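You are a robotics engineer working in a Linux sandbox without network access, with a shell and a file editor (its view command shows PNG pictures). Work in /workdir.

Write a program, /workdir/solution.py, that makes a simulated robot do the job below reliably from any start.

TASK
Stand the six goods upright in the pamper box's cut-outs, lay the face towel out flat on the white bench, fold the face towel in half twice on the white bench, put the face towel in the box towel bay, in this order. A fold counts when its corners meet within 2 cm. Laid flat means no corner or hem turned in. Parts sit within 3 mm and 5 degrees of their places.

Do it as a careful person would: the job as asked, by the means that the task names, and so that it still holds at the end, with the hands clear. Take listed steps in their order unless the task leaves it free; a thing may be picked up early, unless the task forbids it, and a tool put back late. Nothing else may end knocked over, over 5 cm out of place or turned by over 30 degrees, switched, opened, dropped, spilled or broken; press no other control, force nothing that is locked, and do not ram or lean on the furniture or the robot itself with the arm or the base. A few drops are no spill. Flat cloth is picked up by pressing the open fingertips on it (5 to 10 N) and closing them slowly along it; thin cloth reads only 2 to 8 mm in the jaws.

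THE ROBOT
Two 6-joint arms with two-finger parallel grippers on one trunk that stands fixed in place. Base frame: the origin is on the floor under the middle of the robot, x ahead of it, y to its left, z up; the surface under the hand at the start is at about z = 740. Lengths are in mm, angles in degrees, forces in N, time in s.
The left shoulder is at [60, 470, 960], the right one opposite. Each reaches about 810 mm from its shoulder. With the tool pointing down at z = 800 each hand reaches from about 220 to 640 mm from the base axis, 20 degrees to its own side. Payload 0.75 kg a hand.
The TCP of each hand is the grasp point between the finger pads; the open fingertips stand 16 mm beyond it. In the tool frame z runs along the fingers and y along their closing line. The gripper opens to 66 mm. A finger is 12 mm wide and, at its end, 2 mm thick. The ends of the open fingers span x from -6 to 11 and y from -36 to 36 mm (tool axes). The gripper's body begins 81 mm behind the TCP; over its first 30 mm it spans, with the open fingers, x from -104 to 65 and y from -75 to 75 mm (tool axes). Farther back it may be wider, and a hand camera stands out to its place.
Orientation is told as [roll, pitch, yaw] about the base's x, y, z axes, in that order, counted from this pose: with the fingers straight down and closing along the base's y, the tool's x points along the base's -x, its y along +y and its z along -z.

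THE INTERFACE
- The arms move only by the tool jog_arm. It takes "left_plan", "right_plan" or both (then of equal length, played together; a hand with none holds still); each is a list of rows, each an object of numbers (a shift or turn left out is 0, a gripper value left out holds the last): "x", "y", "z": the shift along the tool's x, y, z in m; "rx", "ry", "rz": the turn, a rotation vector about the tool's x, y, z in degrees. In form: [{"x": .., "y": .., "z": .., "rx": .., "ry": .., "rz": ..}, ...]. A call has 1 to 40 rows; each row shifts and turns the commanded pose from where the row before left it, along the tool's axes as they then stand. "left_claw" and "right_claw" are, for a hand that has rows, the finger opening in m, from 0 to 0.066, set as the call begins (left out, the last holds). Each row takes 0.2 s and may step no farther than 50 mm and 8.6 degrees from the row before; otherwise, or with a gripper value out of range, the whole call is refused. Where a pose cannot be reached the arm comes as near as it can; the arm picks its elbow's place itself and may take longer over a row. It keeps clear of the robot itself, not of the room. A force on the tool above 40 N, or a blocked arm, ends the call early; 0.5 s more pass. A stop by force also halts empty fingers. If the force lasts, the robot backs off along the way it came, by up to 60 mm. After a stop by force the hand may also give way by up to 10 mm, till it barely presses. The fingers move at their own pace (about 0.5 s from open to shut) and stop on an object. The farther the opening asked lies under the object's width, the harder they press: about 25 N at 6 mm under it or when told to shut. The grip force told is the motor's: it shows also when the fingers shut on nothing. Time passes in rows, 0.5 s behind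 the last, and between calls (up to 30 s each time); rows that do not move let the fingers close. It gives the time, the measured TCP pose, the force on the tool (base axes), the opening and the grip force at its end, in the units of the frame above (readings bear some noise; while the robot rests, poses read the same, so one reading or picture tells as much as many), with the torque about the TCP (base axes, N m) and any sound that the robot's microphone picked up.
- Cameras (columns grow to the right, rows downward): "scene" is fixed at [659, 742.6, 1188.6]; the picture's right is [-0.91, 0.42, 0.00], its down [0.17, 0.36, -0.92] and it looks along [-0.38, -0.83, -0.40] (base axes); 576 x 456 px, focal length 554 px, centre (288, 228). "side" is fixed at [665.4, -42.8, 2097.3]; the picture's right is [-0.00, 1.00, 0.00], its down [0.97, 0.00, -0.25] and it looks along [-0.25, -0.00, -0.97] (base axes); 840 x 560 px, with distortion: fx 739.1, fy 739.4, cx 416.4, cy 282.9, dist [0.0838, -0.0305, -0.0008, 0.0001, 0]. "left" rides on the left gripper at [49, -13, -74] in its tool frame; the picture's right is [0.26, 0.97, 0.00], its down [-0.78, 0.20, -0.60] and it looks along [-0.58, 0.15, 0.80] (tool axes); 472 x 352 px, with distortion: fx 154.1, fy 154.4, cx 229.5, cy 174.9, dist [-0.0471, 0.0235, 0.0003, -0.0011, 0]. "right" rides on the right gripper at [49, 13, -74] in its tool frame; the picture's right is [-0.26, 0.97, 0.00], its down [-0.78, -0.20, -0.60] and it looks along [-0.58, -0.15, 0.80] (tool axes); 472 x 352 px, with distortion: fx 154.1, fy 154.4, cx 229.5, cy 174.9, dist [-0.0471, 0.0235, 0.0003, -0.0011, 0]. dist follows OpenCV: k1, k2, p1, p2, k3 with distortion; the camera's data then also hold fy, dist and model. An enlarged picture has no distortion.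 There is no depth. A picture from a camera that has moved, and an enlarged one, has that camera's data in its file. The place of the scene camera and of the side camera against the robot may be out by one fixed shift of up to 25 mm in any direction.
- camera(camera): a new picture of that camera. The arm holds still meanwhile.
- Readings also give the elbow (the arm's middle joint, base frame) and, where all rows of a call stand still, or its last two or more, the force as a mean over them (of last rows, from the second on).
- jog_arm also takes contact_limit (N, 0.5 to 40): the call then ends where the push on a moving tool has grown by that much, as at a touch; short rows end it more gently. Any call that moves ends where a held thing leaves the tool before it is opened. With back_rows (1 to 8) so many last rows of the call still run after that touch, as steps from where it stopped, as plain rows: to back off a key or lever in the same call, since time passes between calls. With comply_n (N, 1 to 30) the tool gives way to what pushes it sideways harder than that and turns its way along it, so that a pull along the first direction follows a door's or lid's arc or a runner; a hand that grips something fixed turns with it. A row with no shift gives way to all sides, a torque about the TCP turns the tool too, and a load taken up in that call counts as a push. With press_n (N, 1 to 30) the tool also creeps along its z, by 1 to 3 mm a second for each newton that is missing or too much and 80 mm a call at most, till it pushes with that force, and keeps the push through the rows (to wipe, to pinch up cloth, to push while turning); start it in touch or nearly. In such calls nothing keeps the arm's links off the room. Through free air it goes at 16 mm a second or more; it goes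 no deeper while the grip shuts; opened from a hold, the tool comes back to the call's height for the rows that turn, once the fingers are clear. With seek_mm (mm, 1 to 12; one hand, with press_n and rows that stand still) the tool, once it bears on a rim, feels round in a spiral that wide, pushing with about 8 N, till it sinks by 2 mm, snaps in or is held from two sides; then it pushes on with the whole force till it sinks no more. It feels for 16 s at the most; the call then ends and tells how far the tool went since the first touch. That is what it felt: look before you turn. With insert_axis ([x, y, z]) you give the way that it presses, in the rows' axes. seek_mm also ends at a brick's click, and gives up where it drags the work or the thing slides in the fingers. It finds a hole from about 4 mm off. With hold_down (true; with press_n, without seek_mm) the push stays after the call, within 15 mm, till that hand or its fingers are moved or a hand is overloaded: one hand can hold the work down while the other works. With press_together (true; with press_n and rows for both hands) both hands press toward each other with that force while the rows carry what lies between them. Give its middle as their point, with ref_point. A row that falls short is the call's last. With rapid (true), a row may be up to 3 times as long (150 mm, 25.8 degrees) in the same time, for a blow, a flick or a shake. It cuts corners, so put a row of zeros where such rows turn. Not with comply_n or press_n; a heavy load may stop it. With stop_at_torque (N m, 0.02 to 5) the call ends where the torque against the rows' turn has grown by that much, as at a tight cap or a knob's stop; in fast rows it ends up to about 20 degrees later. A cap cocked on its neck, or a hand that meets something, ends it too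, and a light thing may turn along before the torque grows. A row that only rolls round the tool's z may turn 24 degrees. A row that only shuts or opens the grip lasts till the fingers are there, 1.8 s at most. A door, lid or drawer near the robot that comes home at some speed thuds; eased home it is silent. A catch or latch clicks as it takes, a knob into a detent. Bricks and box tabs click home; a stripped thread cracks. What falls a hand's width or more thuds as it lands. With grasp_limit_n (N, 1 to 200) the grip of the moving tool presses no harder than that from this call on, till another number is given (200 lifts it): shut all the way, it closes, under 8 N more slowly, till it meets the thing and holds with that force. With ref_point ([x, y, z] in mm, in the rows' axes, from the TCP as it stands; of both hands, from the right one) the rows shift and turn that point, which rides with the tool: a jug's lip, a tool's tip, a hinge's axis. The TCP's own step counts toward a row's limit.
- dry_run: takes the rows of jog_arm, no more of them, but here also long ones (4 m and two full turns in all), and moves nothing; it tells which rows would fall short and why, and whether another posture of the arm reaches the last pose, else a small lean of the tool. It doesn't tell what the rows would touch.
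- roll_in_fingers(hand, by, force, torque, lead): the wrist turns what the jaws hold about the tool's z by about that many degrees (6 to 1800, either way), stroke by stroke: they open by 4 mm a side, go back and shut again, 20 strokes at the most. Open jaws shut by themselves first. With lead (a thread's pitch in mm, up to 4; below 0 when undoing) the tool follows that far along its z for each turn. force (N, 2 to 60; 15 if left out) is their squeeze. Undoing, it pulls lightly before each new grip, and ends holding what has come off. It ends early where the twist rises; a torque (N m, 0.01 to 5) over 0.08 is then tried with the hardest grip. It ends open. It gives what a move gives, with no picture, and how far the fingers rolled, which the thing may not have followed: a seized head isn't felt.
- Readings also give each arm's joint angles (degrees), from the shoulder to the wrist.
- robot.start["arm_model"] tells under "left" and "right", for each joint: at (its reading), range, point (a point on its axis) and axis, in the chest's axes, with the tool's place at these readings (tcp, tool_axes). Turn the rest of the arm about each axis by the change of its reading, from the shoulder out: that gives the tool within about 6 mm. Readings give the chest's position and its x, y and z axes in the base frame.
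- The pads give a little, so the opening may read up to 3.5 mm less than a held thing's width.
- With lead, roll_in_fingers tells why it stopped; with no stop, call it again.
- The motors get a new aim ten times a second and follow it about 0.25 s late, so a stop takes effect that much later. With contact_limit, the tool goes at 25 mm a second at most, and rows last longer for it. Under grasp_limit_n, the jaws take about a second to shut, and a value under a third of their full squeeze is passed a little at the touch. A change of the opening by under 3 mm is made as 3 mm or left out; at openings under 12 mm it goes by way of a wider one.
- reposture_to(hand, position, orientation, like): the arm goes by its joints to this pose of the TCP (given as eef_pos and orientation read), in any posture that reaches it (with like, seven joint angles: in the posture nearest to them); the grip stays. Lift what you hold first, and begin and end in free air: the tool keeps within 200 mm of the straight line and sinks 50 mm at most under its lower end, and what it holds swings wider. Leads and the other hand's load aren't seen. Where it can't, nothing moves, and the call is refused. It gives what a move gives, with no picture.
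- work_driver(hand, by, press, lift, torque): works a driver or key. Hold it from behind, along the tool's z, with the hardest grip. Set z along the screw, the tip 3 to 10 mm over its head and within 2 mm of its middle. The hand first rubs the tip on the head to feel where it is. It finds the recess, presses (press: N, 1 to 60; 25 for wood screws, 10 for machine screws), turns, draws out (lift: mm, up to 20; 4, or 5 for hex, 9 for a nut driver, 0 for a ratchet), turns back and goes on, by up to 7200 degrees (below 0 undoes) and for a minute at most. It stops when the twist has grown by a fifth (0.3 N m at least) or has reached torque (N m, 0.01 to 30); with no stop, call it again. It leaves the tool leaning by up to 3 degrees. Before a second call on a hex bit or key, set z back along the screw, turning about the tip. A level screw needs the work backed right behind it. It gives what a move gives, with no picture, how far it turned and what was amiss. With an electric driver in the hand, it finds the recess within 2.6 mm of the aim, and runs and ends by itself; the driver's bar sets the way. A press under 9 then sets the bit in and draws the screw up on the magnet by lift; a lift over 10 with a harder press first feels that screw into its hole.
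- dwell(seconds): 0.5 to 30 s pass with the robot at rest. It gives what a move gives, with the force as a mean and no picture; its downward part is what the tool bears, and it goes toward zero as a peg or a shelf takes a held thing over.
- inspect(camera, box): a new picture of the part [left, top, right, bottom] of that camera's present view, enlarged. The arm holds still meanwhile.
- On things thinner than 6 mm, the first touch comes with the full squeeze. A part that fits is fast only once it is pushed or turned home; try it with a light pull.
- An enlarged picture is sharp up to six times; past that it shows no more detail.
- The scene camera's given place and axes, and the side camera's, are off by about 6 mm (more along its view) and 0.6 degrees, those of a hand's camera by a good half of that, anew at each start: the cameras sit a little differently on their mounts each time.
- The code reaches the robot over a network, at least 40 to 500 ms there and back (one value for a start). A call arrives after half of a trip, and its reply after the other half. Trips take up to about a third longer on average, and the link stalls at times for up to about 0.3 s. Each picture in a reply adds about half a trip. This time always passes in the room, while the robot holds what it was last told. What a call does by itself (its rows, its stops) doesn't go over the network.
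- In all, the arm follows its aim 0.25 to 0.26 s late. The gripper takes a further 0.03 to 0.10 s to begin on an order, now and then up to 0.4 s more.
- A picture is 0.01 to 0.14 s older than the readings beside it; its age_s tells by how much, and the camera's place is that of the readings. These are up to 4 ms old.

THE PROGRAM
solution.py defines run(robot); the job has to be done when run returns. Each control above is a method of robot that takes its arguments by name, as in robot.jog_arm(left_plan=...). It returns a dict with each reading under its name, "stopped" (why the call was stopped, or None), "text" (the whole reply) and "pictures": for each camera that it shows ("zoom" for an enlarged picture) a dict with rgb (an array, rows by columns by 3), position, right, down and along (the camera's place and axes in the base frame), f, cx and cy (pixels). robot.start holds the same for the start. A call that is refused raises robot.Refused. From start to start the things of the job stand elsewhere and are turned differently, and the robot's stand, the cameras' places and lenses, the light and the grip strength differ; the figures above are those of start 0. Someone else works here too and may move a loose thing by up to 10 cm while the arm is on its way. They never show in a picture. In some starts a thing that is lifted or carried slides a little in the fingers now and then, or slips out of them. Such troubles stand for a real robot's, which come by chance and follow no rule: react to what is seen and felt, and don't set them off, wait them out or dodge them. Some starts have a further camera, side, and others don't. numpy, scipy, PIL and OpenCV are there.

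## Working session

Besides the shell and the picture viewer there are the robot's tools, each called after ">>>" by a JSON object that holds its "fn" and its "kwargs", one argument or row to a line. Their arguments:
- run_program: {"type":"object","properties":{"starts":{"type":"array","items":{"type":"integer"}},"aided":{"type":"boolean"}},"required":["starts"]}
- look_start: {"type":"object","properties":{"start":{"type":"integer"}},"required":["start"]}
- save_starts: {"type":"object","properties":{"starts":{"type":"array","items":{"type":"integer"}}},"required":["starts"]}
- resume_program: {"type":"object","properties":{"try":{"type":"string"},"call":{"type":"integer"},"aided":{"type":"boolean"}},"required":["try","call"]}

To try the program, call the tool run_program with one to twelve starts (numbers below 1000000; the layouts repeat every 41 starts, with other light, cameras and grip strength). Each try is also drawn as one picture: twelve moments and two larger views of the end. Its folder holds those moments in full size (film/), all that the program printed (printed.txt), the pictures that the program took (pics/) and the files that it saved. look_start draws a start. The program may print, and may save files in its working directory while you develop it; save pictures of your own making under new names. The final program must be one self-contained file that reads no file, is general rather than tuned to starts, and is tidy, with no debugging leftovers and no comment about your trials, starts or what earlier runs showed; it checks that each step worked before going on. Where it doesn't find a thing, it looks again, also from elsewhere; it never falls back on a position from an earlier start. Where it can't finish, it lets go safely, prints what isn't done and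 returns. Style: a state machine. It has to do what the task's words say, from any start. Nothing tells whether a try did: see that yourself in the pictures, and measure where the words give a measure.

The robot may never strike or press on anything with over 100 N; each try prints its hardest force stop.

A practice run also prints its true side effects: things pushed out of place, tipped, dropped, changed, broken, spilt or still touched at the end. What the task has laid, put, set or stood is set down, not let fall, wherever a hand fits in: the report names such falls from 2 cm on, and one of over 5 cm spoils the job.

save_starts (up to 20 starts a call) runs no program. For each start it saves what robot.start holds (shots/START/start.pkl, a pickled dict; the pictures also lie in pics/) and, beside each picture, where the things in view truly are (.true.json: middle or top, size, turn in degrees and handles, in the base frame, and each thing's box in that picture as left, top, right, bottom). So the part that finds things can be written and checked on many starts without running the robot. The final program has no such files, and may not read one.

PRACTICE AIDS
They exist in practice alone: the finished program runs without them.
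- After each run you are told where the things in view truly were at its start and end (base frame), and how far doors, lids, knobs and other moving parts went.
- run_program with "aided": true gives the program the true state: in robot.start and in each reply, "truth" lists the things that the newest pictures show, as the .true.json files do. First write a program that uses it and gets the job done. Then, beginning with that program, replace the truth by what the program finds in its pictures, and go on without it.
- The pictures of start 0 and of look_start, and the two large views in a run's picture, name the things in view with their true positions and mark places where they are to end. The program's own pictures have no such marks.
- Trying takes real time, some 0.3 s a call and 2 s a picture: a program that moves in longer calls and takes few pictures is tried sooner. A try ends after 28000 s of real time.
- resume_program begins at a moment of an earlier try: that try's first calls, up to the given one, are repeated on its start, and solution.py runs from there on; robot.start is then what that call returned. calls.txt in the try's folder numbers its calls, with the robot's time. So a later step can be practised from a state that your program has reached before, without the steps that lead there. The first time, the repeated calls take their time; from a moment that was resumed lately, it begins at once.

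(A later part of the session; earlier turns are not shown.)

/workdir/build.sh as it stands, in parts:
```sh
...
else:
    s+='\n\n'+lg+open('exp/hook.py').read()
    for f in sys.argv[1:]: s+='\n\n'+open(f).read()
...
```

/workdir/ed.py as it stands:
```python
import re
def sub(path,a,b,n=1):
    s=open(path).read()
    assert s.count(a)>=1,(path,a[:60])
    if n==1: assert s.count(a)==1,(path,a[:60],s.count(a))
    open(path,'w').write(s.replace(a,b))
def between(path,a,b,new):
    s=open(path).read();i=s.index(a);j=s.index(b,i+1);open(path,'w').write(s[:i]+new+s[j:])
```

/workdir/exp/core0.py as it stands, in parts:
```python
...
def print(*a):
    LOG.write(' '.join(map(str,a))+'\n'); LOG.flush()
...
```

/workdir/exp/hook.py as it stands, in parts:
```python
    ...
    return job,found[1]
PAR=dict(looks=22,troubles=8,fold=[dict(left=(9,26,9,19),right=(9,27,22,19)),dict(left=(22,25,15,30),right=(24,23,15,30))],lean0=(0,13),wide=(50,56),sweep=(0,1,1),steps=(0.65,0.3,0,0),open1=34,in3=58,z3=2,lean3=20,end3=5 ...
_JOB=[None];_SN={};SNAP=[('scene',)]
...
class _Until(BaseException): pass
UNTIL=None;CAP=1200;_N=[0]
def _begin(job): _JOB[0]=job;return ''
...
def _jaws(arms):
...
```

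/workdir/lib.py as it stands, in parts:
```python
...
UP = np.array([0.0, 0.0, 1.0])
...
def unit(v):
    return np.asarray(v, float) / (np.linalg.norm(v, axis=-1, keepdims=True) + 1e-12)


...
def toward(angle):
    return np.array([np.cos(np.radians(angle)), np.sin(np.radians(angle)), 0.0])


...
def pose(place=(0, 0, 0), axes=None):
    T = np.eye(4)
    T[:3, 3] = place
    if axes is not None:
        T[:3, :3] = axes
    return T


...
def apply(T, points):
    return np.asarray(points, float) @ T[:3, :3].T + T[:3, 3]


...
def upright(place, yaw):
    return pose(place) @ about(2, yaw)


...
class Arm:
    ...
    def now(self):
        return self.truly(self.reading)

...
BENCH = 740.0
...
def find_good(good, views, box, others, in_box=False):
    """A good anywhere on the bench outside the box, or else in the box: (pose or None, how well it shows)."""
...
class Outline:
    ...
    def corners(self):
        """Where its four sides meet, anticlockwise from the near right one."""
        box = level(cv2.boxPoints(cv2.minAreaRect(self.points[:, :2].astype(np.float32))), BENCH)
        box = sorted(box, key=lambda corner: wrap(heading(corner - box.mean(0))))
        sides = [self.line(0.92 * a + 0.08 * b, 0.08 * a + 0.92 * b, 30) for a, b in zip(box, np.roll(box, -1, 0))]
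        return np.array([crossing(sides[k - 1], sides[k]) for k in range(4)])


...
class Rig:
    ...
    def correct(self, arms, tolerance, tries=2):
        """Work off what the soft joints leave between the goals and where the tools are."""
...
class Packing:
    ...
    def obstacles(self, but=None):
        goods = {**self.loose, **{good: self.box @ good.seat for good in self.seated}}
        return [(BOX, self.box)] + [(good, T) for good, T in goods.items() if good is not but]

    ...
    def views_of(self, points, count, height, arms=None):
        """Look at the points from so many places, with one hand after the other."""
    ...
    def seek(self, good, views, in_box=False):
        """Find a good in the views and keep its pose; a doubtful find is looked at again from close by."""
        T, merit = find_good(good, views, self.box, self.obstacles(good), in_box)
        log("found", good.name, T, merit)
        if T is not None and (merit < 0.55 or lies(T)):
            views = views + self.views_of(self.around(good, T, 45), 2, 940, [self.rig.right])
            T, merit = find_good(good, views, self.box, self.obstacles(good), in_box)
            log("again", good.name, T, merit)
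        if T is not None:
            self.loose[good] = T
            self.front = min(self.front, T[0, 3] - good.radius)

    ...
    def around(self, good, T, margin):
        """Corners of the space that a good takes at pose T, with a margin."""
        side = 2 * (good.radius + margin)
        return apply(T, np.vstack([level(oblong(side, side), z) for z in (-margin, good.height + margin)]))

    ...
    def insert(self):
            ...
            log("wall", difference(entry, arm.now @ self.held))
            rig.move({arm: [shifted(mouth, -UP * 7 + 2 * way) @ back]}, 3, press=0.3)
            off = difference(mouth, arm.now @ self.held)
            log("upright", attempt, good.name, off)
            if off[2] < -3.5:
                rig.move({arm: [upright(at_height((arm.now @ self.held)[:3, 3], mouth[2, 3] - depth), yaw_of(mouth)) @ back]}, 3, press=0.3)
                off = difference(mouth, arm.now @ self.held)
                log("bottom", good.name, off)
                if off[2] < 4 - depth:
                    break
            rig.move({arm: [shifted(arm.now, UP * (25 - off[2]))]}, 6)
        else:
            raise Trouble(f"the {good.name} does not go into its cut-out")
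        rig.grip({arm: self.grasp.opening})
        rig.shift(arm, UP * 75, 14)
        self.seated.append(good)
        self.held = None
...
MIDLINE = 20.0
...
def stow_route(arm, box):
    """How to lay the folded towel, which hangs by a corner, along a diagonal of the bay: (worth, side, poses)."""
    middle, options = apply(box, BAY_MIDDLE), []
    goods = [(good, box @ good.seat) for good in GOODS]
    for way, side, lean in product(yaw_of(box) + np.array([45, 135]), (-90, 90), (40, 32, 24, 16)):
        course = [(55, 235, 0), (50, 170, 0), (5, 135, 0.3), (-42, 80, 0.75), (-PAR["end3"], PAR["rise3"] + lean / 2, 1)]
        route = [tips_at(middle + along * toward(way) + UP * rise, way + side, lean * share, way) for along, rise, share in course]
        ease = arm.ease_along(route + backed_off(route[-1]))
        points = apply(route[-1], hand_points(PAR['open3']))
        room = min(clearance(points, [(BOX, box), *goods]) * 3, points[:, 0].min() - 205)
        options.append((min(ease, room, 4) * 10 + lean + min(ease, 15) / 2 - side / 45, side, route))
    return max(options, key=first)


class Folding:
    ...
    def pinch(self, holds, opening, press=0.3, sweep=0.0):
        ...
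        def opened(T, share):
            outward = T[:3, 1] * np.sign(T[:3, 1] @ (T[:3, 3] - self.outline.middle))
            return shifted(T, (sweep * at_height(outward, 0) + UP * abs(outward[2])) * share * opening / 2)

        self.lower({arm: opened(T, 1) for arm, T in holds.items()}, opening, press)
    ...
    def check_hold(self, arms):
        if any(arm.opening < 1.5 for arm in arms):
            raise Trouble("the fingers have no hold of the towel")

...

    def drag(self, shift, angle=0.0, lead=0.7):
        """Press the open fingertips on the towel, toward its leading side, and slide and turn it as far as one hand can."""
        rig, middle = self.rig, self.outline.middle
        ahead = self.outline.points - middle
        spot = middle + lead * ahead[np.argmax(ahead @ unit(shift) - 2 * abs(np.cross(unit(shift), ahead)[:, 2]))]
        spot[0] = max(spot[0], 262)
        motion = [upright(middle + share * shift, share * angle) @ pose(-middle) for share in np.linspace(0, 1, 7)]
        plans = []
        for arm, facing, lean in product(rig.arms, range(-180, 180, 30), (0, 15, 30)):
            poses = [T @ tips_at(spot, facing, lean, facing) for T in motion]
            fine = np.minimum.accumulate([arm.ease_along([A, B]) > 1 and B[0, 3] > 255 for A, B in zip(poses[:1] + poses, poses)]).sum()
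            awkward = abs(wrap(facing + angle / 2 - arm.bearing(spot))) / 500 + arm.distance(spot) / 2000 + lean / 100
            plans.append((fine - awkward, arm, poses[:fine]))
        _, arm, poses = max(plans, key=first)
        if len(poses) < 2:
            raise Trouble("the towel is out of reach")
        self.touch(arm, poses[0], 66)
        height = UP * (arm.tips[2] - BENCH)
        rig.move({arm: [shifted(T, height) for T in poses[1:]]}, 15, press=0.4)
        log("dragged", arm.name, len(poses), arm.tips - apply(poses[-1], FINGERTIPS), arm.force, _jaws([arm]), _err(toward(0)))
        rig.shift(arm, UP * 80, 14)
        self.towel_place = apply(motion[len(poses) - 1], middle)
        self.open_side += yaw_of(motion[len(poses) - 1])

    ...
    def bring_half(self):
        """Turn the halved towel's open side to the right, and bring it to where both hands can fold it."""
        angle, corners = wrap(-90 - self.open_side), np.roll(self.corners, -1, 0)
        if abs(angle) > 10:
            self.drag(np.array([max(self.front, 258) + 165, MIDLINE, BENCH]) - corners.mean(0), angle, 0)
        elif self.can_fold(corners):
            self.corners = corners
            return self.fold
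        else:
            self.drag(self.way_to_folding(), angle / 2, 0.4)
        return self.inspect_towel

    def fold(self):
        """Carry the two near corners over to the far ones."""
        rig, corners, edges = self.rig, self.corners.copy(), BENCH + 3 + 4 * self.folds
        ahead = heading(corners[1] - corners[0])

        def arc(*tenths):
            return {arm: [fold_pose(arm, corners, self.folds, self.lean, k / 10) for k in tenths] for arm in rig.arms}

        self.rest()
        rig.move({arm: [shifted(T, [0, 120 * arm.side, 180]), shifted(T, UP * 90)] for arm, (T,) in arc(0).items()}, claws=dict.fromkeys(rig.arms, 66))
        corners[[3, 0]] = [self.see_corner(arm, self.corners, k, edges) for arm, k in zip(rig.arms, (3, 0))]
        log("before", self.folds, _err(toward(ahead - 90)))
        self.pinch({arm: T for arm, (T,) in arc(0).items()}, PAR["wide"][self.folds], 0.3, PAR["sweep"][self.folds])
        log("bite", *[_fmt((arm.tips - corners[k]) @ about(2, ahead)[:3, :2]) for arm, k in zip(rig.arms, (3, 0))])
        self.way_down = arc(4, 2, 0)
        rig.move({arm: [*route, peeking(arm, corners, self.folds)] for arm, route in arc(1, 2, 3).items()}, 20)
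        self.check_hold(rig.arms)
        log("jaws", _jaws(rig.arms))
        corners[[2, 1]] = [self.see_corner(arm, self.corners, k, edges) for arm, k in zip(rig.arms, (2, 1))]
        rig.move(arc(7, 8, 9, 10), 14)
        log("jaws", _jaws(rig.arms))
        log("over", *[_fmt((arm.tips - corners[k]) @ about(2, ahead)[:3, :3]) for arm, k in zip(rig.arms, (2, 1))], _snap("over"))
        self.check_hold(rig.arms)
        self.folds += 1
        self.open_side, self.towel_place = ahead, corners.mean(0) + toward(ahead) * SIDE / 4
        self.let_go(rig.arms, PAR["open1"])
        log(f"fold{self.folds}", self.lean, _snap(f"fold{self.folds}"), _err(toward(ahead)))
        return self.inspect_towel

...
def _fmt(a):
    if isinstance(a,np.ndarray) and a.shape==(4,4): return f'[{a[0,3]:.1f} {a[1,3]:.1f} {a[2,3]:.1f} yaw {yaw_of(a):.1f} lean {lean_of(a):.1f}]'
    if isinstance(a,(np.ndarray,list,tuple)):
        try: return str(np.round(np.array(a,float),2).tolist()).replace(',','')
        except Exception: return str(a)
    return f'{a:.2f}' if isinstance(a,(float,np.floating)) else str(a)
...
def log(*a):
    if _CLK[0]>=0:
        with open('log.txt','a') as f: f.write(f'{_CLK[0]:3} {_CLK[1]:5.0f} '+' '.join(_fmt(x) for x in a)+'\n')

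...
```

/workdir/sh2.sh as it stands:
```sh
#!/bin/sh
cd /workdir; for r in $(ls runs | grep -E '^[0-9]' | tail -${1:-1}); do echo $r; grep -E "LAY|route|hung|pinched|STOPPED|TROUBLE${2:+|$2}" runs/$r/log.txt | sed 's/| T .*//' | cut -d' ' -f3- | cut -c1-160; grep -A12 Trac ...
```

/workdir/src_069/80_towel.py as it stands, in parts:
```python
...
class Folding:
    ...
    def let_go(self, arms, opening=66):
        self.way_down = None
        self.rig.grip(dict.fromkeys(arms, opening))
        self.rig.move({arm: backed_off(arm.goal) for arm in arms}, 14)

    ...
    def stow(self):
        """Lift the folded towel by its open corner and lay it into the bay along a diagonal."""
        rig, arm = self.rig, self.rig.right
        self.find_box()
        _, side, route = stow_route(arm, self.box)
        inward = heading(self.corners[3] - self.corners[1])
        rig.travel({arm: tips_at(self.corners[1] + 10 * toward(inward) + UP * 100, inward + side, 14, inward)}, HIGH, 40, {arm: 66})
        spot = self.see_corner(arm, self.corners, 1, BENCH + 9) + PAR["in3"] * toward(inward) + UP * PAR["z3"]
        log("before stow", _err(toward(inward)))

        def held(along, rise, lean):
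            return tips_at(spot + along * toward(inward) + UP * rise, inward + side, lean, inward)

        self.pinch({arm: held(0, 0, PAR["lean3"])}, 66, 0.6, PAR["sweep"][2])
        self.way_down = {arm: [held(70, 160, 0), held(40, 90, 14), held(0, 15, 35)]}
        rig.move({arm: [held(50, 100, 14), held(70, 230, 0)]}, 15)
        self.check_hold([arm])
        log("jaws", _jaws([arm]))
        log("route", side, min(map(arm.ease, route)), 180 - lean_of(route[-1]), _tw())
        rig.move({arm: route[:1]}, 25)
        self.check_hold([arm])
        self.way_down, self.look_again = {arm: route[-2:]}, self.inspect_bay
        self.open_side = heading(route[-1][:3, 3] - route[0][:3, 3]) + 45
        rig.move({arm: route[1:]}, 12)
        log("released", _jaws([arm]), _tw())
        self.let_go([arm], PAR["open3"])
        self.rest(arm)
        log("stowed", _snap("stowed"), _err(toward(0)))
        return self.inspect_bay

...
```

```bash
cd /workdir && cat > /tmp/e.py <<'E'
from ed import sub,between
f='src/70_goods.py'
sub(f,'''            views = views + self.views_of(self.around(good, T, 45), 2, 940, [self.rig.right])
            T, merit = find_good(good, views, self.box, self.obstacles(good), in_box)
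''','''            close = self.views_of(self.around(good, T, 45), 2, 940, [self.rig.right])
            T, merit = find_good(good, views + close, self.box, self.obstacles(good), in_box)
            if T is None:
                singly = (find_good(good, [view], self.box, self.obstacles(good), in_box) for view in close)
                T = next((T for T, merit in singly if merit > 0.6), None)
''')
sub(f,'if off[2] < 4 - depth:','if off[2] < 8 - depth:')
f='src/80_towel.py'
sub(f,'''        course = [(55, 235, 0), (50, 170, 0), (5, 135, 0.3), (-42, 80, 0.75), (-PAR["end3"], PAR["rise3"] + lean / 2, 1)]
''','''        course = [(120, 235, 0), (108, 162, 0), (60, 127, 0.3), (2, 82, 0.7), (-40, 27 + lean / 2, 1), (-PAR["end3"], PAR["rise3"] + lean / 2, 1)]
''')
sub(f,'(-90, 90), (40, 32, 24, 16)):','(-90, 90), (36, 30, 24, 16)):')
sub(f,'''* share * opening / 2)
''','''* share * opening / 2 + UP * PAR["up"] * sweep * (1 - share))
''')
sub(f,'''        self.check_hold(rig.arms)
        log("jaws", _jaws(rig.arms))
        corners[[2, 1]]''','''        self.check_hold(rig.arms)
        log("peek", *[_fmt(arm.now[:3, 3] - arm.goal[:3, 3]) for arm in rig.arms], [arm.opening for arm in rig.arms], _jaws(rig.arms))
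        rig.correct(rig.arms, 8)
        corners[[2, 1]]''')
sub(f,'''    def drag(self, shift, angle=0.0, lead=0.7):
        """Press the open fingertips on the towel, toward its leading side, and slide and turn it as far as one hand can."""
        rig, middle = self.rig, self.outline.middle
        ahead = self.outline.points - middle
        spot = middle + lead * ahead[np.argmax(ahead @ unit(shift) - 2 * abs(np.cross(unit(shift), ahead)[:, 2]))]
        spot[0] = max(spot[0], 262)
        motion = [upright(middle + share * shift, share * angle) @ pose(-middle) for share in np.linspace(0, 1, 7)]
''','''    def drag(self, shift, angle=0.0, lead=0.7, way=None):
        """Slide and turn the towel as far as one hand can, pressing it toward its leading side or the given way."""
        rig, middle = self.rig, self.outline.middle
        ahead, way = self.outline.points - middle, unit(shift if way is None else way)
        spot = middle + lead * ahead[np.argmax(ahead @ way - 2 * abs(np.cross(way, ahead)[:, 2]))]
        spot[0] = max(spot[0], 262)
        motion = [upright(middle + share * shift, share * angle) @ pose(-middle) for share in np.linspace(0, 1, 7)]
''')
sub(f,'''            self.drag(np.array([max(self.front, 258) + 165, MIDLINE, BENCH]) - corners.mean(0), angle, 0)
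''','''            shift, end = np.array([max(self.front, 258) + 165, MIDLINE, BENCH]) - corners.mean(0), toward(self.open_side - 90)
            self.drag(shift, angle, PAR["lead"], end * np.sign(shift @ toward(self.open_side + angle / 2) * angle))
''')
sub('exp/hook.py','fold=[dict(left=(9,26,9,19),right=(9,27,22,19)),dict(left=(22,25,15,30),right=(24,23,15,30))]','up=2,lead=0.65,fold=[dict(left=(9,26,7,19),right=(9,27,24,19)),dict(left=(22,25,15,30),right=(27,26,18,30))]')
sub('exp/hook.py','end3=55,rise3=11','end3=60,rise3=14')
sub('exp/hook.py','looks=22,troubles=8','looks=30,troubles=10')
sub('exp/hook.py','CAP=1200','CAP=1400')
E
python3 - < /tmp/e.py && ./build.sh && python3 -c "
import lib,numpy as np
from lib import *
# which end moves most: open side 0, angle -90, shift (-70,0)
for os_,ang,sh in ((0,-90,[-70,0,0]),(-45,-45,[-30,0,0]),(-100,10,[20,0,0])):
    sh=np.array(sh,float);end=toward(os_-90);e=end*np.sign(sh@toward(os_+ang/2)*ang)
    M=upright(sh,ang);print(e.round(2),np.linalg.norm(apply(M,100*e)-100*e),np.linalg.norm(apply(M,-100*e)+100*e))
"
```

```text
[ 0. -1.  0.] 197.2308292331602 104.4030650891055
[-0.71 -0.71  0.  ] 92.27796968480486 70.7142493659399
[ 0.98 -0.17 -0.  ] 27.651653254498306 25.358942245383005
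```

```bash
cd /workdir && cat > /tmp/e.py <<'E'
from ed import sub,between
f='src/80_towel.py'
sub(f,'''            shift, end = np.array([max(self.front, 258) + 165, MIDLINE, BENCH]) - corners.mean(0), toward(self.open_side - 90)
            self.drag(shift, angle, PAR["lead"], end * np.sign(shift @ toward(self.open_side + angle / 2) * angle))
''','''            shift = np.array([max(self.front, 258) + 165, MIDLINE, BENCH]) - corners.mean(0)
            ends = [100 * toward(self.open_side + side) for side in (90, -90)]
            self.drag(shift, angle, PAR["lead"], max(ends, key=lambda end: np.linalg.norm(apply(upright(shift, angle), end) - end)))
''')
sub(f,'self.let_go([arm], PAR["open3"])','self.let_go([arm], max(PAR["open3"], arm.opening + 19))')
E
python3 - < /tmp/e.py && ./build.sh
```

```text
(no output)
```

>>> {"fn": "run_program", "kwargs": {
  "starts": [13,17,18,21,24,29,30,31,34,35,37,38],
  "aided": true
}}

```text
start 13: the program ran to its end; ended at 845 s after 440 calls; force stops 1, the hardest at 40 N; side effects: none; picture: runs/085_start13/film.png
truly, at the start (base frame, mm): pamper box middle [531.0, 68.0, 760.0], turned 85.0 degrees; lip balm middle [506.0, -162.0, 773.0], turned 18.0 degrees; guest soap middle [274.0, -308.0, 764.0], turned -120.0 degrees; salts tube middle [539.0, -88.0, 784.0], turned 143.0 degrees; butter tin middle [316.0, -111.0, 761.0], turned -117.0 degrees; bath oil bottle middle [363.0, -351.0, 781.0], turned 132.0 degrees; beeswax candle middle [416.0, -214.0, 764.0], turned -9.0 degrees; face towel middle [411.0, 322.0, 761.0], its own corners [[479.0, 340.0, 766.0], [436.0, 266.0, 743.0], [495.0, 301.0, 743.0], [310.0, 424.0, 743.0]], 26% lying open; white bench top [540.0, 110.0, 740.0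], turned -90.0 degrees; box towel bay top [596.0, 62.0, 744.0], turned 85.0 degrees
truly, at the end (base frame, mm): pamper box middle [506.0, 46.0, 760.0], turned 86.0 degrees; lip balm middle [437.0, -16.0, 787.0], turned 38.0 degrees; guest soap middle [441.0, 49.0, 778.0], turned -93.0 degrees; salts tube middle [446.0, 115.0, 798.0], turned -160.0 degrees; butter tin middle [375.0, -7.0, 775.0], turned -126.0 degrees; bath oil bottle middle [380.0, 55.0, 795.0], turned 176.0 degrees; beeswax candle middle [384.0, 115.0, 778.0], turned -34.0 degrees; face towel middle [557.0, 54.0, 758.0], its own corners [[608.0, 133.0, 747.0], [624.0, 128.0, 749.0], [653.0, 97.0, 747.0], [587.0, 42.0, 747.0]], 29% lying open; white bench top [540.0, 110.0, 740.0], turned -90.0 degrees; box towel bay top [571.0, 42.0, 744.0], turned 86.0 degrees

start 17: the program ran to its end; ended at 1009 s after 510 calls; force stops 1, the hardest at 40 N; side effects: none; picture: runs/085_start17/film.png
truly, at the start (base frame, mm): pamper box middle [412.0, -167.0, 760.0], turned -94.0 degrees; lip balm middle [452.0, -583.0, 773.0], turned 175.0 degrees; guest soap middle [265.0, -409.0, 764.0], turned 160.0 degrees; salts tube middle [402.0, -495.0, 784.0], turned -47.0 degrees; butter tin middle [393.0, -383.0, 761.0], turned 75.0 degrees; bath oil bottle middle [673.0, -386.0, 781.0], turned -13.0 degrees; beeswax candle middle [322.0, -499.0, 764.0], turned 38.0 degrees; face towel middle [347.0, 134.0, 762.0], its own corners [[409.0, 173.0, 773.0], [362.0, 95.0, 742.0], [429.0, 122.0, 743.0], [247.0, 226.0, 743.0]], 25% lying open; white bench top [540.0, -90.0, 740.0], turned -90.0 degrees; box towel bay top [347.0, -162.0, 744.0], turned -94.0 degrees
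truly, at the end (base frame, mm): pamper box middle [415.0, -171.0, 760.0], turned -95.0 degrees; lip balm middle [486.0, -112.0, 787.0], turned -121.0 degrees; guest soap middle [480.0, -176.0, 778.0], turned -95.0 degrees; salts tube middle [474.0, -242.0, 798.0], turned -14.0 degrees; butter tin middle [546.0, -122.0, 775.0], turned 93.0 degrees; bath oil bottle middle [541.0, -183.0, 795.0], turned 85.0 degrees; beeswax candle middle [536.0, -244.0, 778.0], turned 85.0 degrees; face towel middle [359.0, -179.0, 759.0], its own corners [[292.0, -92.0, 747.0], [288.0, -84.0, 750.0], [304.0, -88.0, 764.0], [387.0, -118.0, 747.0]], 28% lying open; white bench top [540.0, -90.0, 740.0], turned -90.0 degrees; box towel bay top [350.0, -165.0, 744.0], turned -95.0 degrees

start 18: the program ran to its end; ended at 1005 s after 505 calls; force stops 0; side effects: none; picture: runs/085_start18/film.png
truly, at the start (base frame, mm): pamper box middle [506.0, 17.0, 760.0], turned -113.0 degrees; lip balm middle [420.0, -172.0, 773.0], turned 111.0 degrees; guest soap middle [256.0, -270.0, 764.0], turned 0.0 degrees; salts tube middle [646.0, -210.0, 784.0], turned -23.0 degrees; butter tin middle [512.0, -351.0, 761.0], turned -19.0 degrees; bath oil bottle middle [264.0, -63.0, 781.0], turned 12.0 degrees; beeswax candle middle [384.0, -259.0, 764.0], turned -17.0 degrees; face towel middle [434.0, 374.0, 763.0], its own corners [[502.0, 365.0, 760.0], [426.0, 333.0, 743.0], [487.0, 335.0, 743.0], [396.0, 513.0, 744.0]], 22% lying open; white bench top [540.0, 110.0, 740.0], turned -90.0 degrees; box towel bay top [446.0, 42.0, 744.0], turned -113.0 degrees
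truly, at the end (base frame, mm): pamper box middle [514.0, 9.0, 760.0], turned -116.0 degrees; lip balm middle [601.0, 40.0, 787.0], turned 62.0 degrees; guest soap middle [574.0, -17.0, 778.0], turned 65.0 degrees; salts tube middle [545.0, -78.0, 798.0], turned 26.0 degrees; butter tin middle [654.0, 9.0, 775.0], turned -67.0 degrees; bath oil bottle middle [628.0, -47.0, 795.0], turned -25.0 degrees; beeswax candle middle [602.0, -101.0, 778.0], turned 5.0 degrees; face towel middle [466.0, 38.0, 757.0], its own corners [[445.0, 127.0, 749.0], [436.0, 132.0, 773.0], [423.0, 135.0, 761.0], [426.0, 129.0, 754.0]], 27% lying open; white bench top [540.0, 110.0, 740.0], turned -90.0 degrees; box towel bay top [455.0, 37.0, 744.0], turned -116.0 degrees

start 21: the program ran to its end; ended at 1480 s after 625 calls; force stops 1, the hardest at 40 N; side effects: none; picture: runs/085_start21/film.png
truly, at the start (base frame, mm): pamper box middle [500.0, -5.0, 760.0], turned 100.0 degrees; lip balm middle [345.0, -205.0, 773.0], turned -42.0 degrees; guest soap middle [281.0, -222.0, 764.0], turned -27.0 degrees; salts tube middle [432.0, -273.0, 784.0], turned 164.0 degrees; butter tin middle [384.0, -390.0, 761.0], turned 107.0 degrees; bath oil bottle middle [589.0, -288.0, 781.0], turned 126.0 degrees; beeswax candle middle [492.0, -223.0, 764.0], turned -99.0 degrees; face towel middle [422.0, 358.0, 761.0], its own corners [[489.0, 374.0, 766.0], [431.0, 312.0, 742.0], [503.0, 314.0, 743.0], [337.0, 467.0, 743.0]], 25% lying open; white bench top [540.0, 110.0, 740.0], turned -90.0 degrees; box towel bay top [564.0, 7.0, 744.0], turned 100.0 degrees
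truly, at the end (base frame, mm): pamper box middle [499.0, -12.0, 760.0], turned 102.0 degrees; lip balm middle [449.0, -91.0, 787.0], turned -21.0 degrees; guest soap middle [436.0, -28.0, 778.0], turned 103.0 degrees; salts tube middle [421.0, 38.0, 798.0], turned 124.0 degrees; butter tin middle [388.0, -99.0, 775.0], turned 142.0 degrees; bath oil bottle middle [374.0, -38.0, 795.0], turned -168.0 degrees; beeswax candle middle [362.0, 20.0, 778.0], turned -78.0 degrees; face towel middle [376.0, 141.0, 753.0], its own corners [[494.0, 153.0, 743.0], [248.0, 279.0, 755.0], [516.0, 166.0, 750.0], [327.0, 55.0, 742.0]], 37% lying open; white bench top [540.0, 110.0, 740.0], turned -90.0 degrees; box towel bay top [563.0, 2.0, 744.0], turned 102.0 degrees
Stopped because the towel would not lie as it should. Not done: the towel is not folded twice; the towel is not in the bay.

start 24: the program ran to its end; ended at 662 s after 309 calls; force stops 0; side effects: none; picture: runs/085_start24/film.png
truly, at the start (base frame, mm): pamper box middle [402.0, 0.0, 760.0], turned -93.0 degrees; lip balm middle [689.0, -335.0, 773.0], turned 136.0 degrees; guest soap middle [333.0, -383.0, 764.0], turned 141.0 degrees; salts tube middle [531.0, -277.0, 784.0], turned -136.0 degrees; butter tin middle [426.0, -271.0, 761.0], turned 11.0 degrees; bath oil bottle middle [247.0, -323.0, 781.0], turned 121.0 degrees; beeswax candle middle [585.0, -216.0, 764.0], turned -175.0 degrees; face towel middle [453.0, 229.0, 763.0], its own corners [[526.0, 258.0, 760.0], [472.0, 184.0, 743.0], [526.0, 206.0, 743.0], [354.0, 321.0, 743.0]], 23% lying open; white bench top [540.0, 60.0, 740.0], turned -90.0 degrees; box towel bay top [337.0, 4.0, 744.0], turned -93.0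 degrees
truly, at the end (base frame, mm): pamper box middle [376.0, -100.0, 760.0], turned -93.0 degrees; lip balm middle [689.0, -335.0, 773.0], turned 136.0 degrees; guest soap middle [359.0, -351.0, 752.0], turned 141.0 degrees; salts tube middle [531.0, -277.0, 784.0], turned -136.0 degrees; butter tin middle [506.0, -46.0, 775.0], turned -30.0 degrees; bath oil bottle middle [545.0, -534.0, 781.0], turned 91.0 degrees; beeswax candle middle [499.0, -168.0, 778.0], turned -153.0 degrees; face towel middle [453.0, 229.0, 763.0], its own corners [[526.0, 258.0, 760.0], [472.0, 184.0, 743.0], [526.0, 206.0, 743.0], [354.0, 321.0, 743.0]], 23% lying open; white bench top [540.0, 60.0, 740.0], turned -90.0 degrees; box towel bay top [311.0, -96.0, 744.0], turned -93.0 degrees
Stopped because there is no way to take the guest soap. Not done: the guest soap is not in its cut-out; the lip balm is not in its cut-out; the bath oil bottle is not in its cut-out; the salts tube is not in its cut-out; the towel is not folded twice; the towel is not in the bay.

start 29: the program ran to its end; ended at 1593 s after 695 calls; force stops 1, the hardest at 40 N; side effects: none; picture: runs/085_start29/film.png
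truly, at the start (base frame, mm): pamper box middle [509.0, 79.0, 760.0], turned -87.0 degrees; lip balm middle [564.0, -248.0, 773.0], turned -118.0 degrees; guest soap middle [343.0, -285.0, 764.0], turned 83.0 degrees; salts tube middle [517.0, -253.0, 784.0], turned -6.0 degrees; butter tin middle [399.0, -145.0, 761.0], turned 128.0 degrees; bath oil bottle middle [289.0, -134.0, 781.0], turned -149.0 degrees; beeswax candle middle [530.0, -189.0, 764.0], turned 90.0 degrees; face towel middle [447.0, 375.0, 762.0], its own corners [[524.0, 411.0, 753.0], [471.0, 334.0, 743.0], [528.0, 343.0, 743.0], [336.0, 455.0, 743.0]], 25% lying open; white bench top [540.0, 110.0, 740.0], turned -90.0 degrees; box towel bay top [445.0, 75.0, 744.0], turned -87.0 degrees
truly, at the end (base frame, mm): pamper box middle [500.0, 63.0, 760.0], turned -88.0 degrees; lip balm middle [562.0, 132.0, 787.0], turned -72.0 degrees; guest soap middle [564.0, 68.0, 778.0], turned 92.0 degrees; salts tube middle [567.0, 1.0, 798.0], turned 11.0 degrees; butter tin middle [625.0, 129.0, 775.0], turned 74.0 degrees; bath oil bottle middle [627.0, 67.0, 795.0], turned 92.0 degrees; beeswax candle middle [630.0, 7.0, 778.0], turned 152.0 degrees; face towel middle [441.0, 76.0, 759.0], its own corners [[361.0, 5.0, 763.0], [367.0, -15.0, 751.0], [371.0, -5.0, 747.0], [396.0, 77.0, 747.0]], 27% lying open; white bench top [540.0, 110.0, 740.0], turned -90.0 degrees; box towel bay top [435.0, 61.0, 744.0], turned -88.0 degrees

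start 30: the program ran to its end; ended at 931 s after 441 calls; force stops 0; side effects: none; picture: runs/085_start30/film.png
truly, at the start (base frame, mm): pamper box middle [431.0, -36.0, 760.0], turned -76.0 degrees; lip balm middle [579.0, -225.0, 773.0], turned -24.0 degrees; guest soap middle [405.0, -421.0, 764.0], turned -131.0 degrees; salts tube middle [233.0, -245.0, 784.0], turned -106.0 degrees; butter tin middle [253.0, -417.0, 761.0], turned 167.0 degrees; bath oil bottle middle [449.0, -277.0, 781.0], turned 141.0 degrees; beeswax candle middle [487.0, -368.0, 764.0], turned -77.0 degrees; face towel middle [452.0, 207.0, 761.0], its own corners [[522.0, 201.0, 766.0], [452.0, 169.0, 742.0], [483.0, 130.0, 746.0], [405.0, 337.0, 743.0]], 22% lying open; white bench top [540.0, 60.0, 740.0], turned -90.0 degrees; box towel bay top [368.0, -52.0, 744.0], turned -76.0 degrees
truly, at the end (base frame, mm): pamper box middle [435.0, -42.0, 760.0], turned -77.0 degrees; lip balm middle [483.0, 37.0, 787.0], turned -4.0 degrees; guest soap middle [498.0, -25.0, 778.0], turned -76.0 degrees; salts tube middle [513.0, -91.0, 798.0], turned -115.0 degrees; butter tin middle [545.0, 46.0, 775.0], turned 99.0 degrees; bath oil bottle middle [559.0, -14.0, 795.0], turned 103.0 degrees; beeswax candle middle [573.0, -72.0, 778.0], turned -76.0 degrees; face towel middle [375.0, -51.0, 756.0], its own corners [[326.0, -144.0, 761.0], [321.0, -128.0, 770.0], [324.0, -131.0, 747.0], [329.0, -143.0, 755.0]], 27% lying open; white bench top [540.0, 60.0, 740.0], turned -90.0 degrees; box towel bay top [372.0, -57.0, 744.0], turned -77.0 degrees

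start 31: the program ran to its end; ended at 1150 s after 560 calls; force stops 0; side effects: none; picture: runs/085_start31/film.png
truly, at the start (base frame, mm): pamper box middle [538.0, -41.0, 760.0], turned -106.0 degrees; lip balm middle [308.0, -258.0, 773.0], turned -156.0 degrees; guest soap middle [523.0, -392.0, 764.0], turned -104.0 degrees; salts tube middle [416.0, -255.0, 784.0], turned 6.0 degrees; butter tin middle [301.0, -185.0, 761.0], turned -124.0 degrees; bath oil bottle middle [317.0, -375.0, 781.0], turned -172.0 degrees; beeswax candle middle [538.0, -306.0, 764.0], turned -126.0 degrees; face towel middle [440.0, 285.0, 763.0], its own corners [[509.0, 301.0, 762.0], [453.0, 240.0, 743.0], [517.0, 257.0, 743.0], [357.0, 390.0, 743.0]], 23% lying open; white bench top [590.0, 60.0, 740.0], turned -90.0 degrees; box towel bay top [475.0, -23.0, 744.0], turned -106.0 degrees
truly, at the end (base frame, mm): pamper box middle [547.0, -49.0, 760.0], turned -109.0 degrees; lip balm middle [630.0, -9.0, 787.0], turned 116.0 degrees; guest soap middle [609.0, -68.0, 778.0], turned -108.0 degrees; salts tube middle [587.0, -132.0, 798.0], turned 16.0 degrees; butter tin middle [687.0, -33.0, 775.0], turned 141.0 degrees; bath oil bottle middle [667.0, -92.0, 795.0], turned 161.0 degrees; beeswax candle middle [647.0, -148.0, 778.0], turned -109.0 degrees; face towel middle [492.0, -32.0, 756.0], its own corners [[440.0, 55.0, 753.0], [451.0, 63.0, 761.0], [453.0, 58.0, 772.0], [458.0, 53.0, 747.0]], 27% lying open; white bench top [590.0, 60.0, 740.0], turned -90.0 degrees; box towel bay top [486.0, -28.0, 744.0], turned -109.0 degrees

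start 34: the program ran to its end; ended at 1783 s after 696 calls; force stops 1, the hardest at 40 N; side effects: none; picture: runs/085_start34/film.png
truly, at the start (base frame, mm): pamper box middle [477.0, 4.0, 760.0], turned -93.0 degrees; lip balm middle [560.0, -298.0, 773.0], turned -56.0 degrees; guest soap middle [308.0, -333.0, 764.0], turned 173.0 degrees; salts tube middle [311.0, -423.0, 784.0], turned 51.0 degrees; butter tin middle [235.0, -242.0, 761.0], turned -33.0 degrees; bath oil bottle middle [598.0, -193.0, 781.0], turned 139.0 degrees; beeswax candle middle [346.0, -225.0, 764.0], turned 162.0 degrees; face towel middle [387.0, 320.0, 763.0], its own corners [[450.0, 361.0, 758.0], [406.0, 287.0, 742.0], [458.0, 287.0, 756.0], [270.0, 404.0, 743.0]], 23% lying open; white bench top [490.0, 60.0, 740.0], turned -90.0 degrees; box towel bay top [412.0, 7.0, 744.0], turned -93.0 degrees
truly, at the end (base frame, mm): pamper box middle [488.0, -3.0, 760.0], turned -95.0 degrees; lip balm middle [559.0, 57.0, 787.0], turned -8.0 degrees; guest soap middle [553.0, -7.0, 778.0], turned -95.0 degrees; salts tube middle [546.0, -74.0, 798.0], turned 77.0 degrees; butter tin middle [621.0, 46.0, 775.0], turned -136.0 degrees; bath oil bottle middle [614.0, -16.0, 795.0], turned 174.0 degrees; beeswax candle middle [609.0, -76.0, 778.0], turned 145.0 degrees; face towel middle [424.0, 14.0, 756.0], its own corners [[358.0, -62.0, 770.0], [350.0, -64.0, 752.0], [358.0, -55.0, 751.0], [349.0, -38.0, 747.0]], 27% lying open; white bench top [490.0, 60.0, 740.0], turned -90.0 degrees; box towel bay top [423.0, 3.0, 744.0], turned -95.0 degrees

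start 35: the program ran to its end; ended at 833 s after 397 calls; force stops 0; side effects: none; picture: runs/085_start35/film.png
truly, at the start (base frame, mm): pamper box middle [564.0, -75.0, 760.0], turned 72.0 degrees; lip balm middle [530.0, -328.0, 773.0], turned -149.0 degrees; guest soap middle [311.0, -383.0, 764.0], turned -104.0 degrees; salts tube middle [620.0, -315.0, 784.0], turned 20.0 degrees; butter tin middle [251.0, -259.0, 761.0], turned -65.0 degrees; bath oil bottle middle [301.0, -454.0, 781.0], turned 140.0 degrees; beeswax candle middle [386.0, -380.0, 764.0], turned -92.0 degrees; face towel middle [411.0, 222.0, 761.0], its own corners [[479.0, 240.0, 766.0], [436.0, 166.0, 743.0], [495.0, 201.0, 743.0], [310.0, 324.0, 743.0]], 26% lying open; white bench top [540.0, 10.0, 740.0], turned -90.0 degrees; box towel bay top [626.0, -95.0, 744.0], turned 72.0 degrees
truly, at the end (base frame, mm): pamper box middle [566.0, -81.0, 760.0], turned 72.0 degrees; lip balm middle [484.0, -125.0, 787.0], turned -130.0 degrees; guest soap middle [503.0, -63.0, 778.0], turned 72.0 degrees; salts tube middle [524.0, 0.0, 798.0], turned 39.0 degrees; butter tin middle [427.0, -101.0, 775.0], turned -82.0 degrees; bath oil bottle middle [445.0, -42.0, 795.0], turned -19.0 degrees; beeswax candle middle [465.0, 15.0, 778.0], turned -168.0 degrees; face towel middle [629.0, -97.0, 756.0], its own corners [[678.0, -187.0, 754.0], [671.0, -194.0, 763.0], [661.0, -187.0, 772.0], [663.0, -183.0, 747.0]], 28% lying open; white bench top [540.0, 10.0, 740.0], turned -90.0 degrees; box towel bay top [628.0, -101.0, 744.0], turned 72.0 degrees

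start 37: the program ran to its end; ended at 1577 s after 815 calls; force stops 0; side effects: none; picture: runs/085_start37/film.png
truly, at the start (base frame, mm): pamper box middle [478.0, -92.0, 760.0], turned -96.0 degrees; lip balm middle [425.0, -460.0, 773.0], turned -126.0 degrees; guest soap middle [523.0, -424.0, 764.0], turned -147.0 degrees; salts tube middle [353.0, -336.0, 784.0], turned 54.0 degrees; butter tin middle [447.0, -314.0, 761.0], turned -143.0 degrees; bath oil bottle middle [666.0, -290.0, 781.0], turned 8.0 degrees; beeswax candle middle [575.0, -342.0, 764.0], turned 62.0 degrees; face towel middle [404.0, 182.0, 763.0], its own corners [[501.0, 232.0, 743.0], [407.0, 138.0, 743.0], [472.0, 152.0, 743.0], [338.0, 293.0, 743.0]], 23% lying open; white bench top [590.0, -40.0, 740.0], turned -90.0 degrees; box towel bay top [413.0, -85.0, 744.0], turned -96.0 degrees
truly, at the end (base frame, mm): pamper box middle [484.0, -99.0, 760.0], turned -98.0 degrees; lip balm middle [557.0, -44.0, 787.0], turned -89.0 degrees; guest soap middle [548.0, -107.0, 778.0], turned -98.0 degrees; salts tube middle [538.0, -173.0, 798.0], turned 38.0 degrees; butter tin middle [618.0, -58.0, 775.0], turned 171.0 degrees; bath oil bottle middle [609.0, -118.0, 795.0], turned 82.0 degrees; beeswax candle middle [601.0, -177.0, 778.0], turned 82.0 degrees; face towel middle [469.0, 75.0, 746.0], its own corners [[610.0, -10.0, 752.0], [324.0, 27.0, 755.0], [312.0, 25.0, 744.0], [604.0, -13.0, 743.0]], 51% lying open; white bench top [590.0, -40.0, 740.0], turned -90.0 degrees; box towel bay top [419.0, -90.0, 744.0], turned -98.0 degrees
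Stopped because the towel would not lie as it should. Not done: the towel is not folded twice; the towel is not in the bay.

start 38: the program ran to its end; ended at 1443 s after 669 calls; force stops 0; side effects: none; picture: runs/085_start38/film.png
truly, at the start (base frame, mm): pamper box middle [497.0, -56.0, 760.0], turned 103.0 degrees; lip balm middle [566.0, -229.0, 773.0], turned -106.0 degrees; guest soap middle [357.0, -271.0, 764.0], turned 48.0 degrees; salts tube middle [426.0, -395.0, 784.0], turned 129.0 degrees; butter tin middle [340.0, -372.0, 761.0], turned -75.0 degrees; bath oil bottle middle [552.0, -340.0, 781.0], turned 88.0 degrees; beeswax candle middle [439.0, -246.0, 764.0], turned -141.0 degrees; face towel middle [406.0, 281.0, 762.0], its own corners [[476.0, 299.0, 762.0], [422.0, 229.0, 743.0], [486.0, 263.0, 743.0], [301.0, 377.0, 743.0]], 25% lying open; white bench top [540.0, 10.0, 740.0], turned -90.0 degrees; box towel bay top [561.0, -41.0, 744.0], turned 103.0 degrees
truly, at the end (base frame, mm): pamper box middle [500.0, -60.0, 760.0], turned 104.0 degrees; lip balm middle [453.0, -139.0, 787.0], turned -91.0 degrees; guest soap middle [437.0, -77.0, 778.0], turned 104.0 degrees; salts tube middle [421.0, -13.0, 798.0], turned -179.0 degrees; butter tin middle [391.0, -149.0, 775.0], turned 15.0 degrees; bath oil bottle middle [376.0, -90.0, 795.0], turned -166.0 degrees; beeswax candle middle [362.0, -32.0, 778.0], turned -136.0 degrees; face towel middle [405.0, 119.0, 748.0], its own corners [[430.0, 184.0, 748.0], [365.0, 12.0, 753.0], [576.0, 68.0, 750.0], [446.0, 305.0, 743.0]], 58% lying open; white bench top [540.0, 10.0, 740.0], turned -90.0 degrees; box towel bay top [563.0, -44.0, 744.0],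 turned 104.0 degrees
Stopped because the towel would not lie as it should. Not done: the towel is not folded twice; the towel is not in the bay.
```

```bash
cd /workdir; python3 sum.py 85 85; python3 lay.py 085
```

```text
085_start13 840s c sv + sb ++++ !!133<stopped in row 11 (right hand): the held thing> sv sd ++ P@203 i t i t S (0.98) i b F@275  [-5.61 14.16] [-14.05 -1.61] i h i h i h F@340 {15.1} i q i q i q ST@399 {93.5} ib R R fin
085_start17 1006s c sv ++++++ P@156 i t i t S !!210<stopped in row 5 (right hand): the held thing > i t i t S (0.8) i t S (0.98) i b i b F@335  [2.48 13.92] [-3.72 8.13] i h i h i h i h F@419 {20.5} i q i q ST@467 {105.1} ib R R fin
085_start18 1001s c sv sb + sb +++++ P@178 i t i t S (0.71) i t i t S (0.97) i b i b F@333  [-0.01 15.0] [-11.0 3.99] i h i h i h i h F@419 {14.9} i q i q ST@464 {24.0} ib R R fin
085_start21 1475s c sv ++++++ P@156 i t i t S !!207<stopped in row 4 (right hand): the held thing > i t i t i t i t S (0.9) i t S (0.97) i b i b i b F@402  [12.04 11.96] [18.01 1.94] i h i h i h F@465 {BAD} i U i U i t i t S (0.51) i t i R R fin
085_start24 659s c sv sb +++ !!103<stopped in row 5 (right hand): the held thing > sv make_room sd make_room !!138<there is no way to take the guest soap> sv make_room !!161<there is no way to take the guest soap> sv make_room !!180<there is no way to take the guest soap> sv make_room !!198<there is no way to take the guest soap> sv make_room !!221<there is no way to take the guest soap> sv make_room !!244<there is no way to take the guest soap> sv make_room !!262<there is no way to take the guest soap> sv make_room !!285<there is no way to take the guest soap> sv make_room !!304<there is no way to take the guest soap> fin
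085_start29 1587s c sv sb + sb sd sb +++++ P@196 i t i t i t S (0.69) i t i t i t S !!345<the fingers have no hold of the towel> i t i t i t S !!415<the fingers have no hold of the towel> i t S (0.77) i t i t S (0.95) i b i b F@544  [-0.4 16.03] [8.11 2.7] i h i h i h F@609 {21.3} i q i q ST@654 {96.5} ib R R fin
085_start30 926s c sv sb ++++++ P@165 i t i t S (0.57) i t i t S (0.98) i b F@291  [0.63 9.03] [-9.99 -0.42] i h i h i h F@355 {20.6} i q i q ST@400 {17.2} ib R R fin
085_start31 1146s c sv sb ++++++ P@180 i t i t i t S (0.98) i b i b i b i b t S (0.99) i b i b F@411  [2.64 17.06] [-5.19 8.89] i h i h i h F@474 {15.8} i q i q ST@519 {18.0} ib R R fin
085_start34 1778s c sv sb ++++++ P@165 i t i t S (0.9) i t S (0.99) i b i b F@296  [3.22 8.92] [-4.02 -0.9] i h i h i h F@361 {31.6} i U i U i t S (0.62) i t i t i t S (0.98) i b F@550  [9.22 15.49] [-11.39 7.43] i h i h i h F@611 {21.0} i q i q ST@655 {26.4} ib R R fin
085_start35 829s c sv +++++ sb + P@167 i t i t S (1.0) i b i b F@267  [2.6 13.35] [-4.72 6.54] i h i h F@310 {15.6} i q i q ST@356 {17.0} ib R R fin
085_start37 1573s c sv sb ++++++ P@170 i t i t S (0.99) i b i b F@266  [-3.51 13.88] [-6.18 4.78] i h i h i h i h i h i h i h i h i h i h i h i h i h i h i h i h i h i h i h i h i h i h i h i h i h i h i R R fin
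085_start38 1440s c sv !!49<the butter tin is no longer where it was> sv ++++++ P@174 i t i t S (0.86) i t i t i t i t i t S (0.96) i b i b i b i b t S (0.99) i b i b F@500  [2.62 12.89] [-5.7 6.28] i h i U i t i t S (0.38) i t S (0.71) i R R fin
085s13   8,  0  -8, -0   4, -8   4,  9 (17.0) -> -42, 76 -20,-14  -4, -9  24, 22 (93.5) open 7.8 -90 36.00 z[7.7.7.9.]
085s17  -5,  4   3,  1   6,  6  -9, -7 (20.0) -> -95,-23   3, -4   7,  4  -9,  0 (105.1) open 8.4 90 36.00 z[7.7.10.24.]
085s18  -6,  7   2, -1   7,  3  -8, -2 (15.7) -> -18,  1   1, -4   6,  1  -6,  3 (24.0) open 8.6 90 36.00 z[9.14.20.33.]
085s29  -5, -9  -1, -0  11,  2 -10, -2 (21.3) -> -78,-37   0, -4  10,  0 -10,  4 (96.5) open 7.8 -90 36.00 z[7.7.11.23.]
085s30  -0,  4   5,  0   6,  3 -11, -4 (18.4) ->  -7, -1   6, -3   6,  1 -11,  1 (17.2) open 8.3 -90 36.00 z[7.15.22.30.]
085s31  -0,  4   8, -1  -0,  7  -8, -6 (16.6) -> -11, -2   6, -6  -1,  5  -5,  1 (18.0) open 9.6 90 36.00 z[7.12.21.32.]
085s34 -11, 10  -2,  0   5,  8  -3, -8 (19.3) -> -23,  6  -6, -2   4,  5   2, -3 (26.4) open 8.3 -90 36.00 z[7.11.12.30.]
085s35  -1,  5   5,  0   3,  5  -9, -5 (16.0) -> -10, -4   7, -5   3,  4 -10,  0 (17.0) open 8.7 -90 36.00 z[7.14.23.33.]
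```

```bash
cd /workdir && for s in 13 17 29 18 34 30 31 35; do echo s$s; tac runs/085_start$s/log.txt | sed '/== stow/q' | tac | grep -E "down|jaws \[|STOPPED" | cut -d' ' -f3- | cut -c1-90 | tr -s ' ' | tr '\n' ';'; echo; done; grep -E "shape|dragged|touch|==|creases" runs/085_start37/log.txt | sed -n '/== fold/,$p' | sed 's/| T.*//' | head -32 | cut -c1-200
```

```text
s13
 777 down ('right', '[-2.84 -1.04 -1.84]', '[-1.8 -0.5 6.1]'); 778 jaws [42.8] [-4.06 -19.45 6.58] ; 780 jaws [19.5] [-1.51 -7.15 6.24] ; 781 jaws [7.8] [2.98 2.75 6.59] ; 782 jaws [7.8] [3.18 3.16 6.49] ;
s17
 941 down ('right', '[-2.99 -4.34 -2.28]', '[-6.7 -6.9 11.1]'); 942 jaws [42.9] [0.03 -18.2 6.39] ; 944 jaws [20.3] [1.46 -5.91 5.3] ; 945 jaws [8.4] [4.27 3.02 6.29] ; 946 jaws [8.4] [4.24 3.25 6.29] ;
s29
1514 down ('right', '[-2.54 -2.36 -1.25]', '[-6.1 -6.5 8.9]');1515 jaws [43.0] [3.44 -20.49 6.44] ;1516 jaws [18.5] [3.08 -8.13 6.67] ;1518 jaws [7.9] [5.52 0.11 6.68] ;1519 jaws [7.8] [5.54 0.51 6.78] ;
s18
 932 down ('right', '[0.59 -2.64 -1.9]', '[-1.6 -3.8 13.0]'); 934 jaws [43.2] [4.1 -19.85 5.64] ; 935 jaws [18.5] [4.88 -10.9 5.08] ; 936 jaws [8.6] [6.6 -0.25 5.69] ; 938 jaws [8.6] [6.7 -0.15 5.69] ;
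s34
1699 down ('right', '[-2.15 0.24 -1.4]', '[-1.8 -2.1 8.3]');1701 jaws [43.0] [1.49 -21.58 5.92] ;1702 jaws [18.4] [3.03 -8.95 6.05] ;1704 jaws [8.3] [5.78 0.83 6.89] ;1705 jaws [8.3] [5.78 1.03 6.89] ;
s30
 858 down ('right', '[-1.63 -4.0 -1.67]', '[-3.0 -4.1 13.4]'); 860 jaws [43.5] [1.8 -30.87 5.41] ; 861 STOPPED stopped in row 3 (right hand): the held thing left the tool; the commanded po; 861 jaws [17.9] [1.96 -8.35 5.38] ; 863 jaws [8.3] [4.19 1.74 8.17] ; 864 jaws [8.3] [4.29 1.94 8.17] ;
s31
1076 down ('right', '[-1.39 -0.49 -1.53]', '[-2.5 -3.3 14.3]');1078 jaws [41.2] [4.57 -24.78 5.59] ;1079 jaws [19.6] [6.2 -7.7 5.31] ;1080 jaws [9.8] [8.54 2.51 5.62] ;1082 jaws [9.6] [8.65 2.7 5.71] ;
s35
 769 down ('right', '[-2.26 -1.2 -1.67]', '[-3.3 -3.9 13.8]'); 771 jaws [43.3] [1.77 -19.94 5.83] ; 772 jaws [18.2] [2.92 -9.78 5.55] ; 774 jaws [8.7] [5.93 0.26 5.88] ; 775 jaws [8.7] [6.03 0.45 5.88] ;
266   507 == fold 
282   538 == inspect_towel 
290   564 shape [151.26 308.84 146.15 302.01] [2.42 4.66 4.44 3.37] 1.05 [[449.98 -126.63] [601.18 -131.25] [603.94 177.57] [457.81 175.28]] 
290   564 creases 0.00
290   564 == bring_half 
301   584 touch 7.96 [-5.1 -4.3 8.8] 
302   588 dragged right 7 [5.29 -0.07 9.04] [-5.7 -11.6 5.7]  ERR(right,left) [11.0 6.0] [4.0 8.0]
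303   590 == inspect_towel 
310   615 shape [145.98 312.21 149.92 286.79] [1.24 6.65 7.59 2.25] 1.02 [[305.42 73.28] [324.31 -71.47] [627.62 2.52] [582.94 145.62]] 
310   615 creases 0.00
310   615 == bring_half 
320   629 touch 9.32 [-9.3 7.7 8.6] 
321   631 dragged left 7 [2.38 2.79 9.98] [-11.3 11.5 6.8]  ERR(right,left) [12.0 6.0] [6.0 7.0]
322   633 == inspect_towel 
328   647 shape [144.5 308.42 147.2 304.3] [1.77 1.47 7.41 4.74] 1.03 [[317.99 84.68] [321.96 -59.76] [630.21 -49.42] [622.02 97.55]] 
328   647 creases 0.00
328   647 == bring_half 
338   659 touch 6.45 [-7.3 9.5 9.1] 
339   661 dragged left 7 [1.21 -1.55 7.93] [10.7 -12.5 -3.9]  ERR(right,left) [12.0 5.0] [5.0 7.0]
340   663 == inspect_towel 
346   682 shape [148.23 307.06 148.47 296.94] [0.65 2.49 5.57 3.3] 1.03 [[320.56 84.09] [320.77 -64.14] [627.54 -50.75] [617.21 97.35]] 
346   682 creases 0.00
346   682 == bring_half 
356   693 touch 6.56 [-6.4 8.7 9.6] 
357   695 dragged left 7 [1.75 -2.01 7.83] [11.1 -12.1 -2.2]  ERR(right,left) [12.0 5.0] [6.0 7.0]
358   697 == inspect_towel 
365   713 shape [145.41 310.33 148.11 304.2] [0.77 3.08 7.4 4.35] 1.04 [[318.36 88.2] [318.37 -57.21] [628.64 -51.57] [622.45 96.41]] 
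365   713 creases 0.00
365   713 == bring_half 
376   732 touch 6.96 [-4.0 4.9 8.7] 
377   734 dragged left 7 [0.76 -0.25 8.03] [11.0 -14.3 -2.8]  ERR(right,left) [12.0 5.0] [6.0 7.0]
378   735 == inspect_towel 
```

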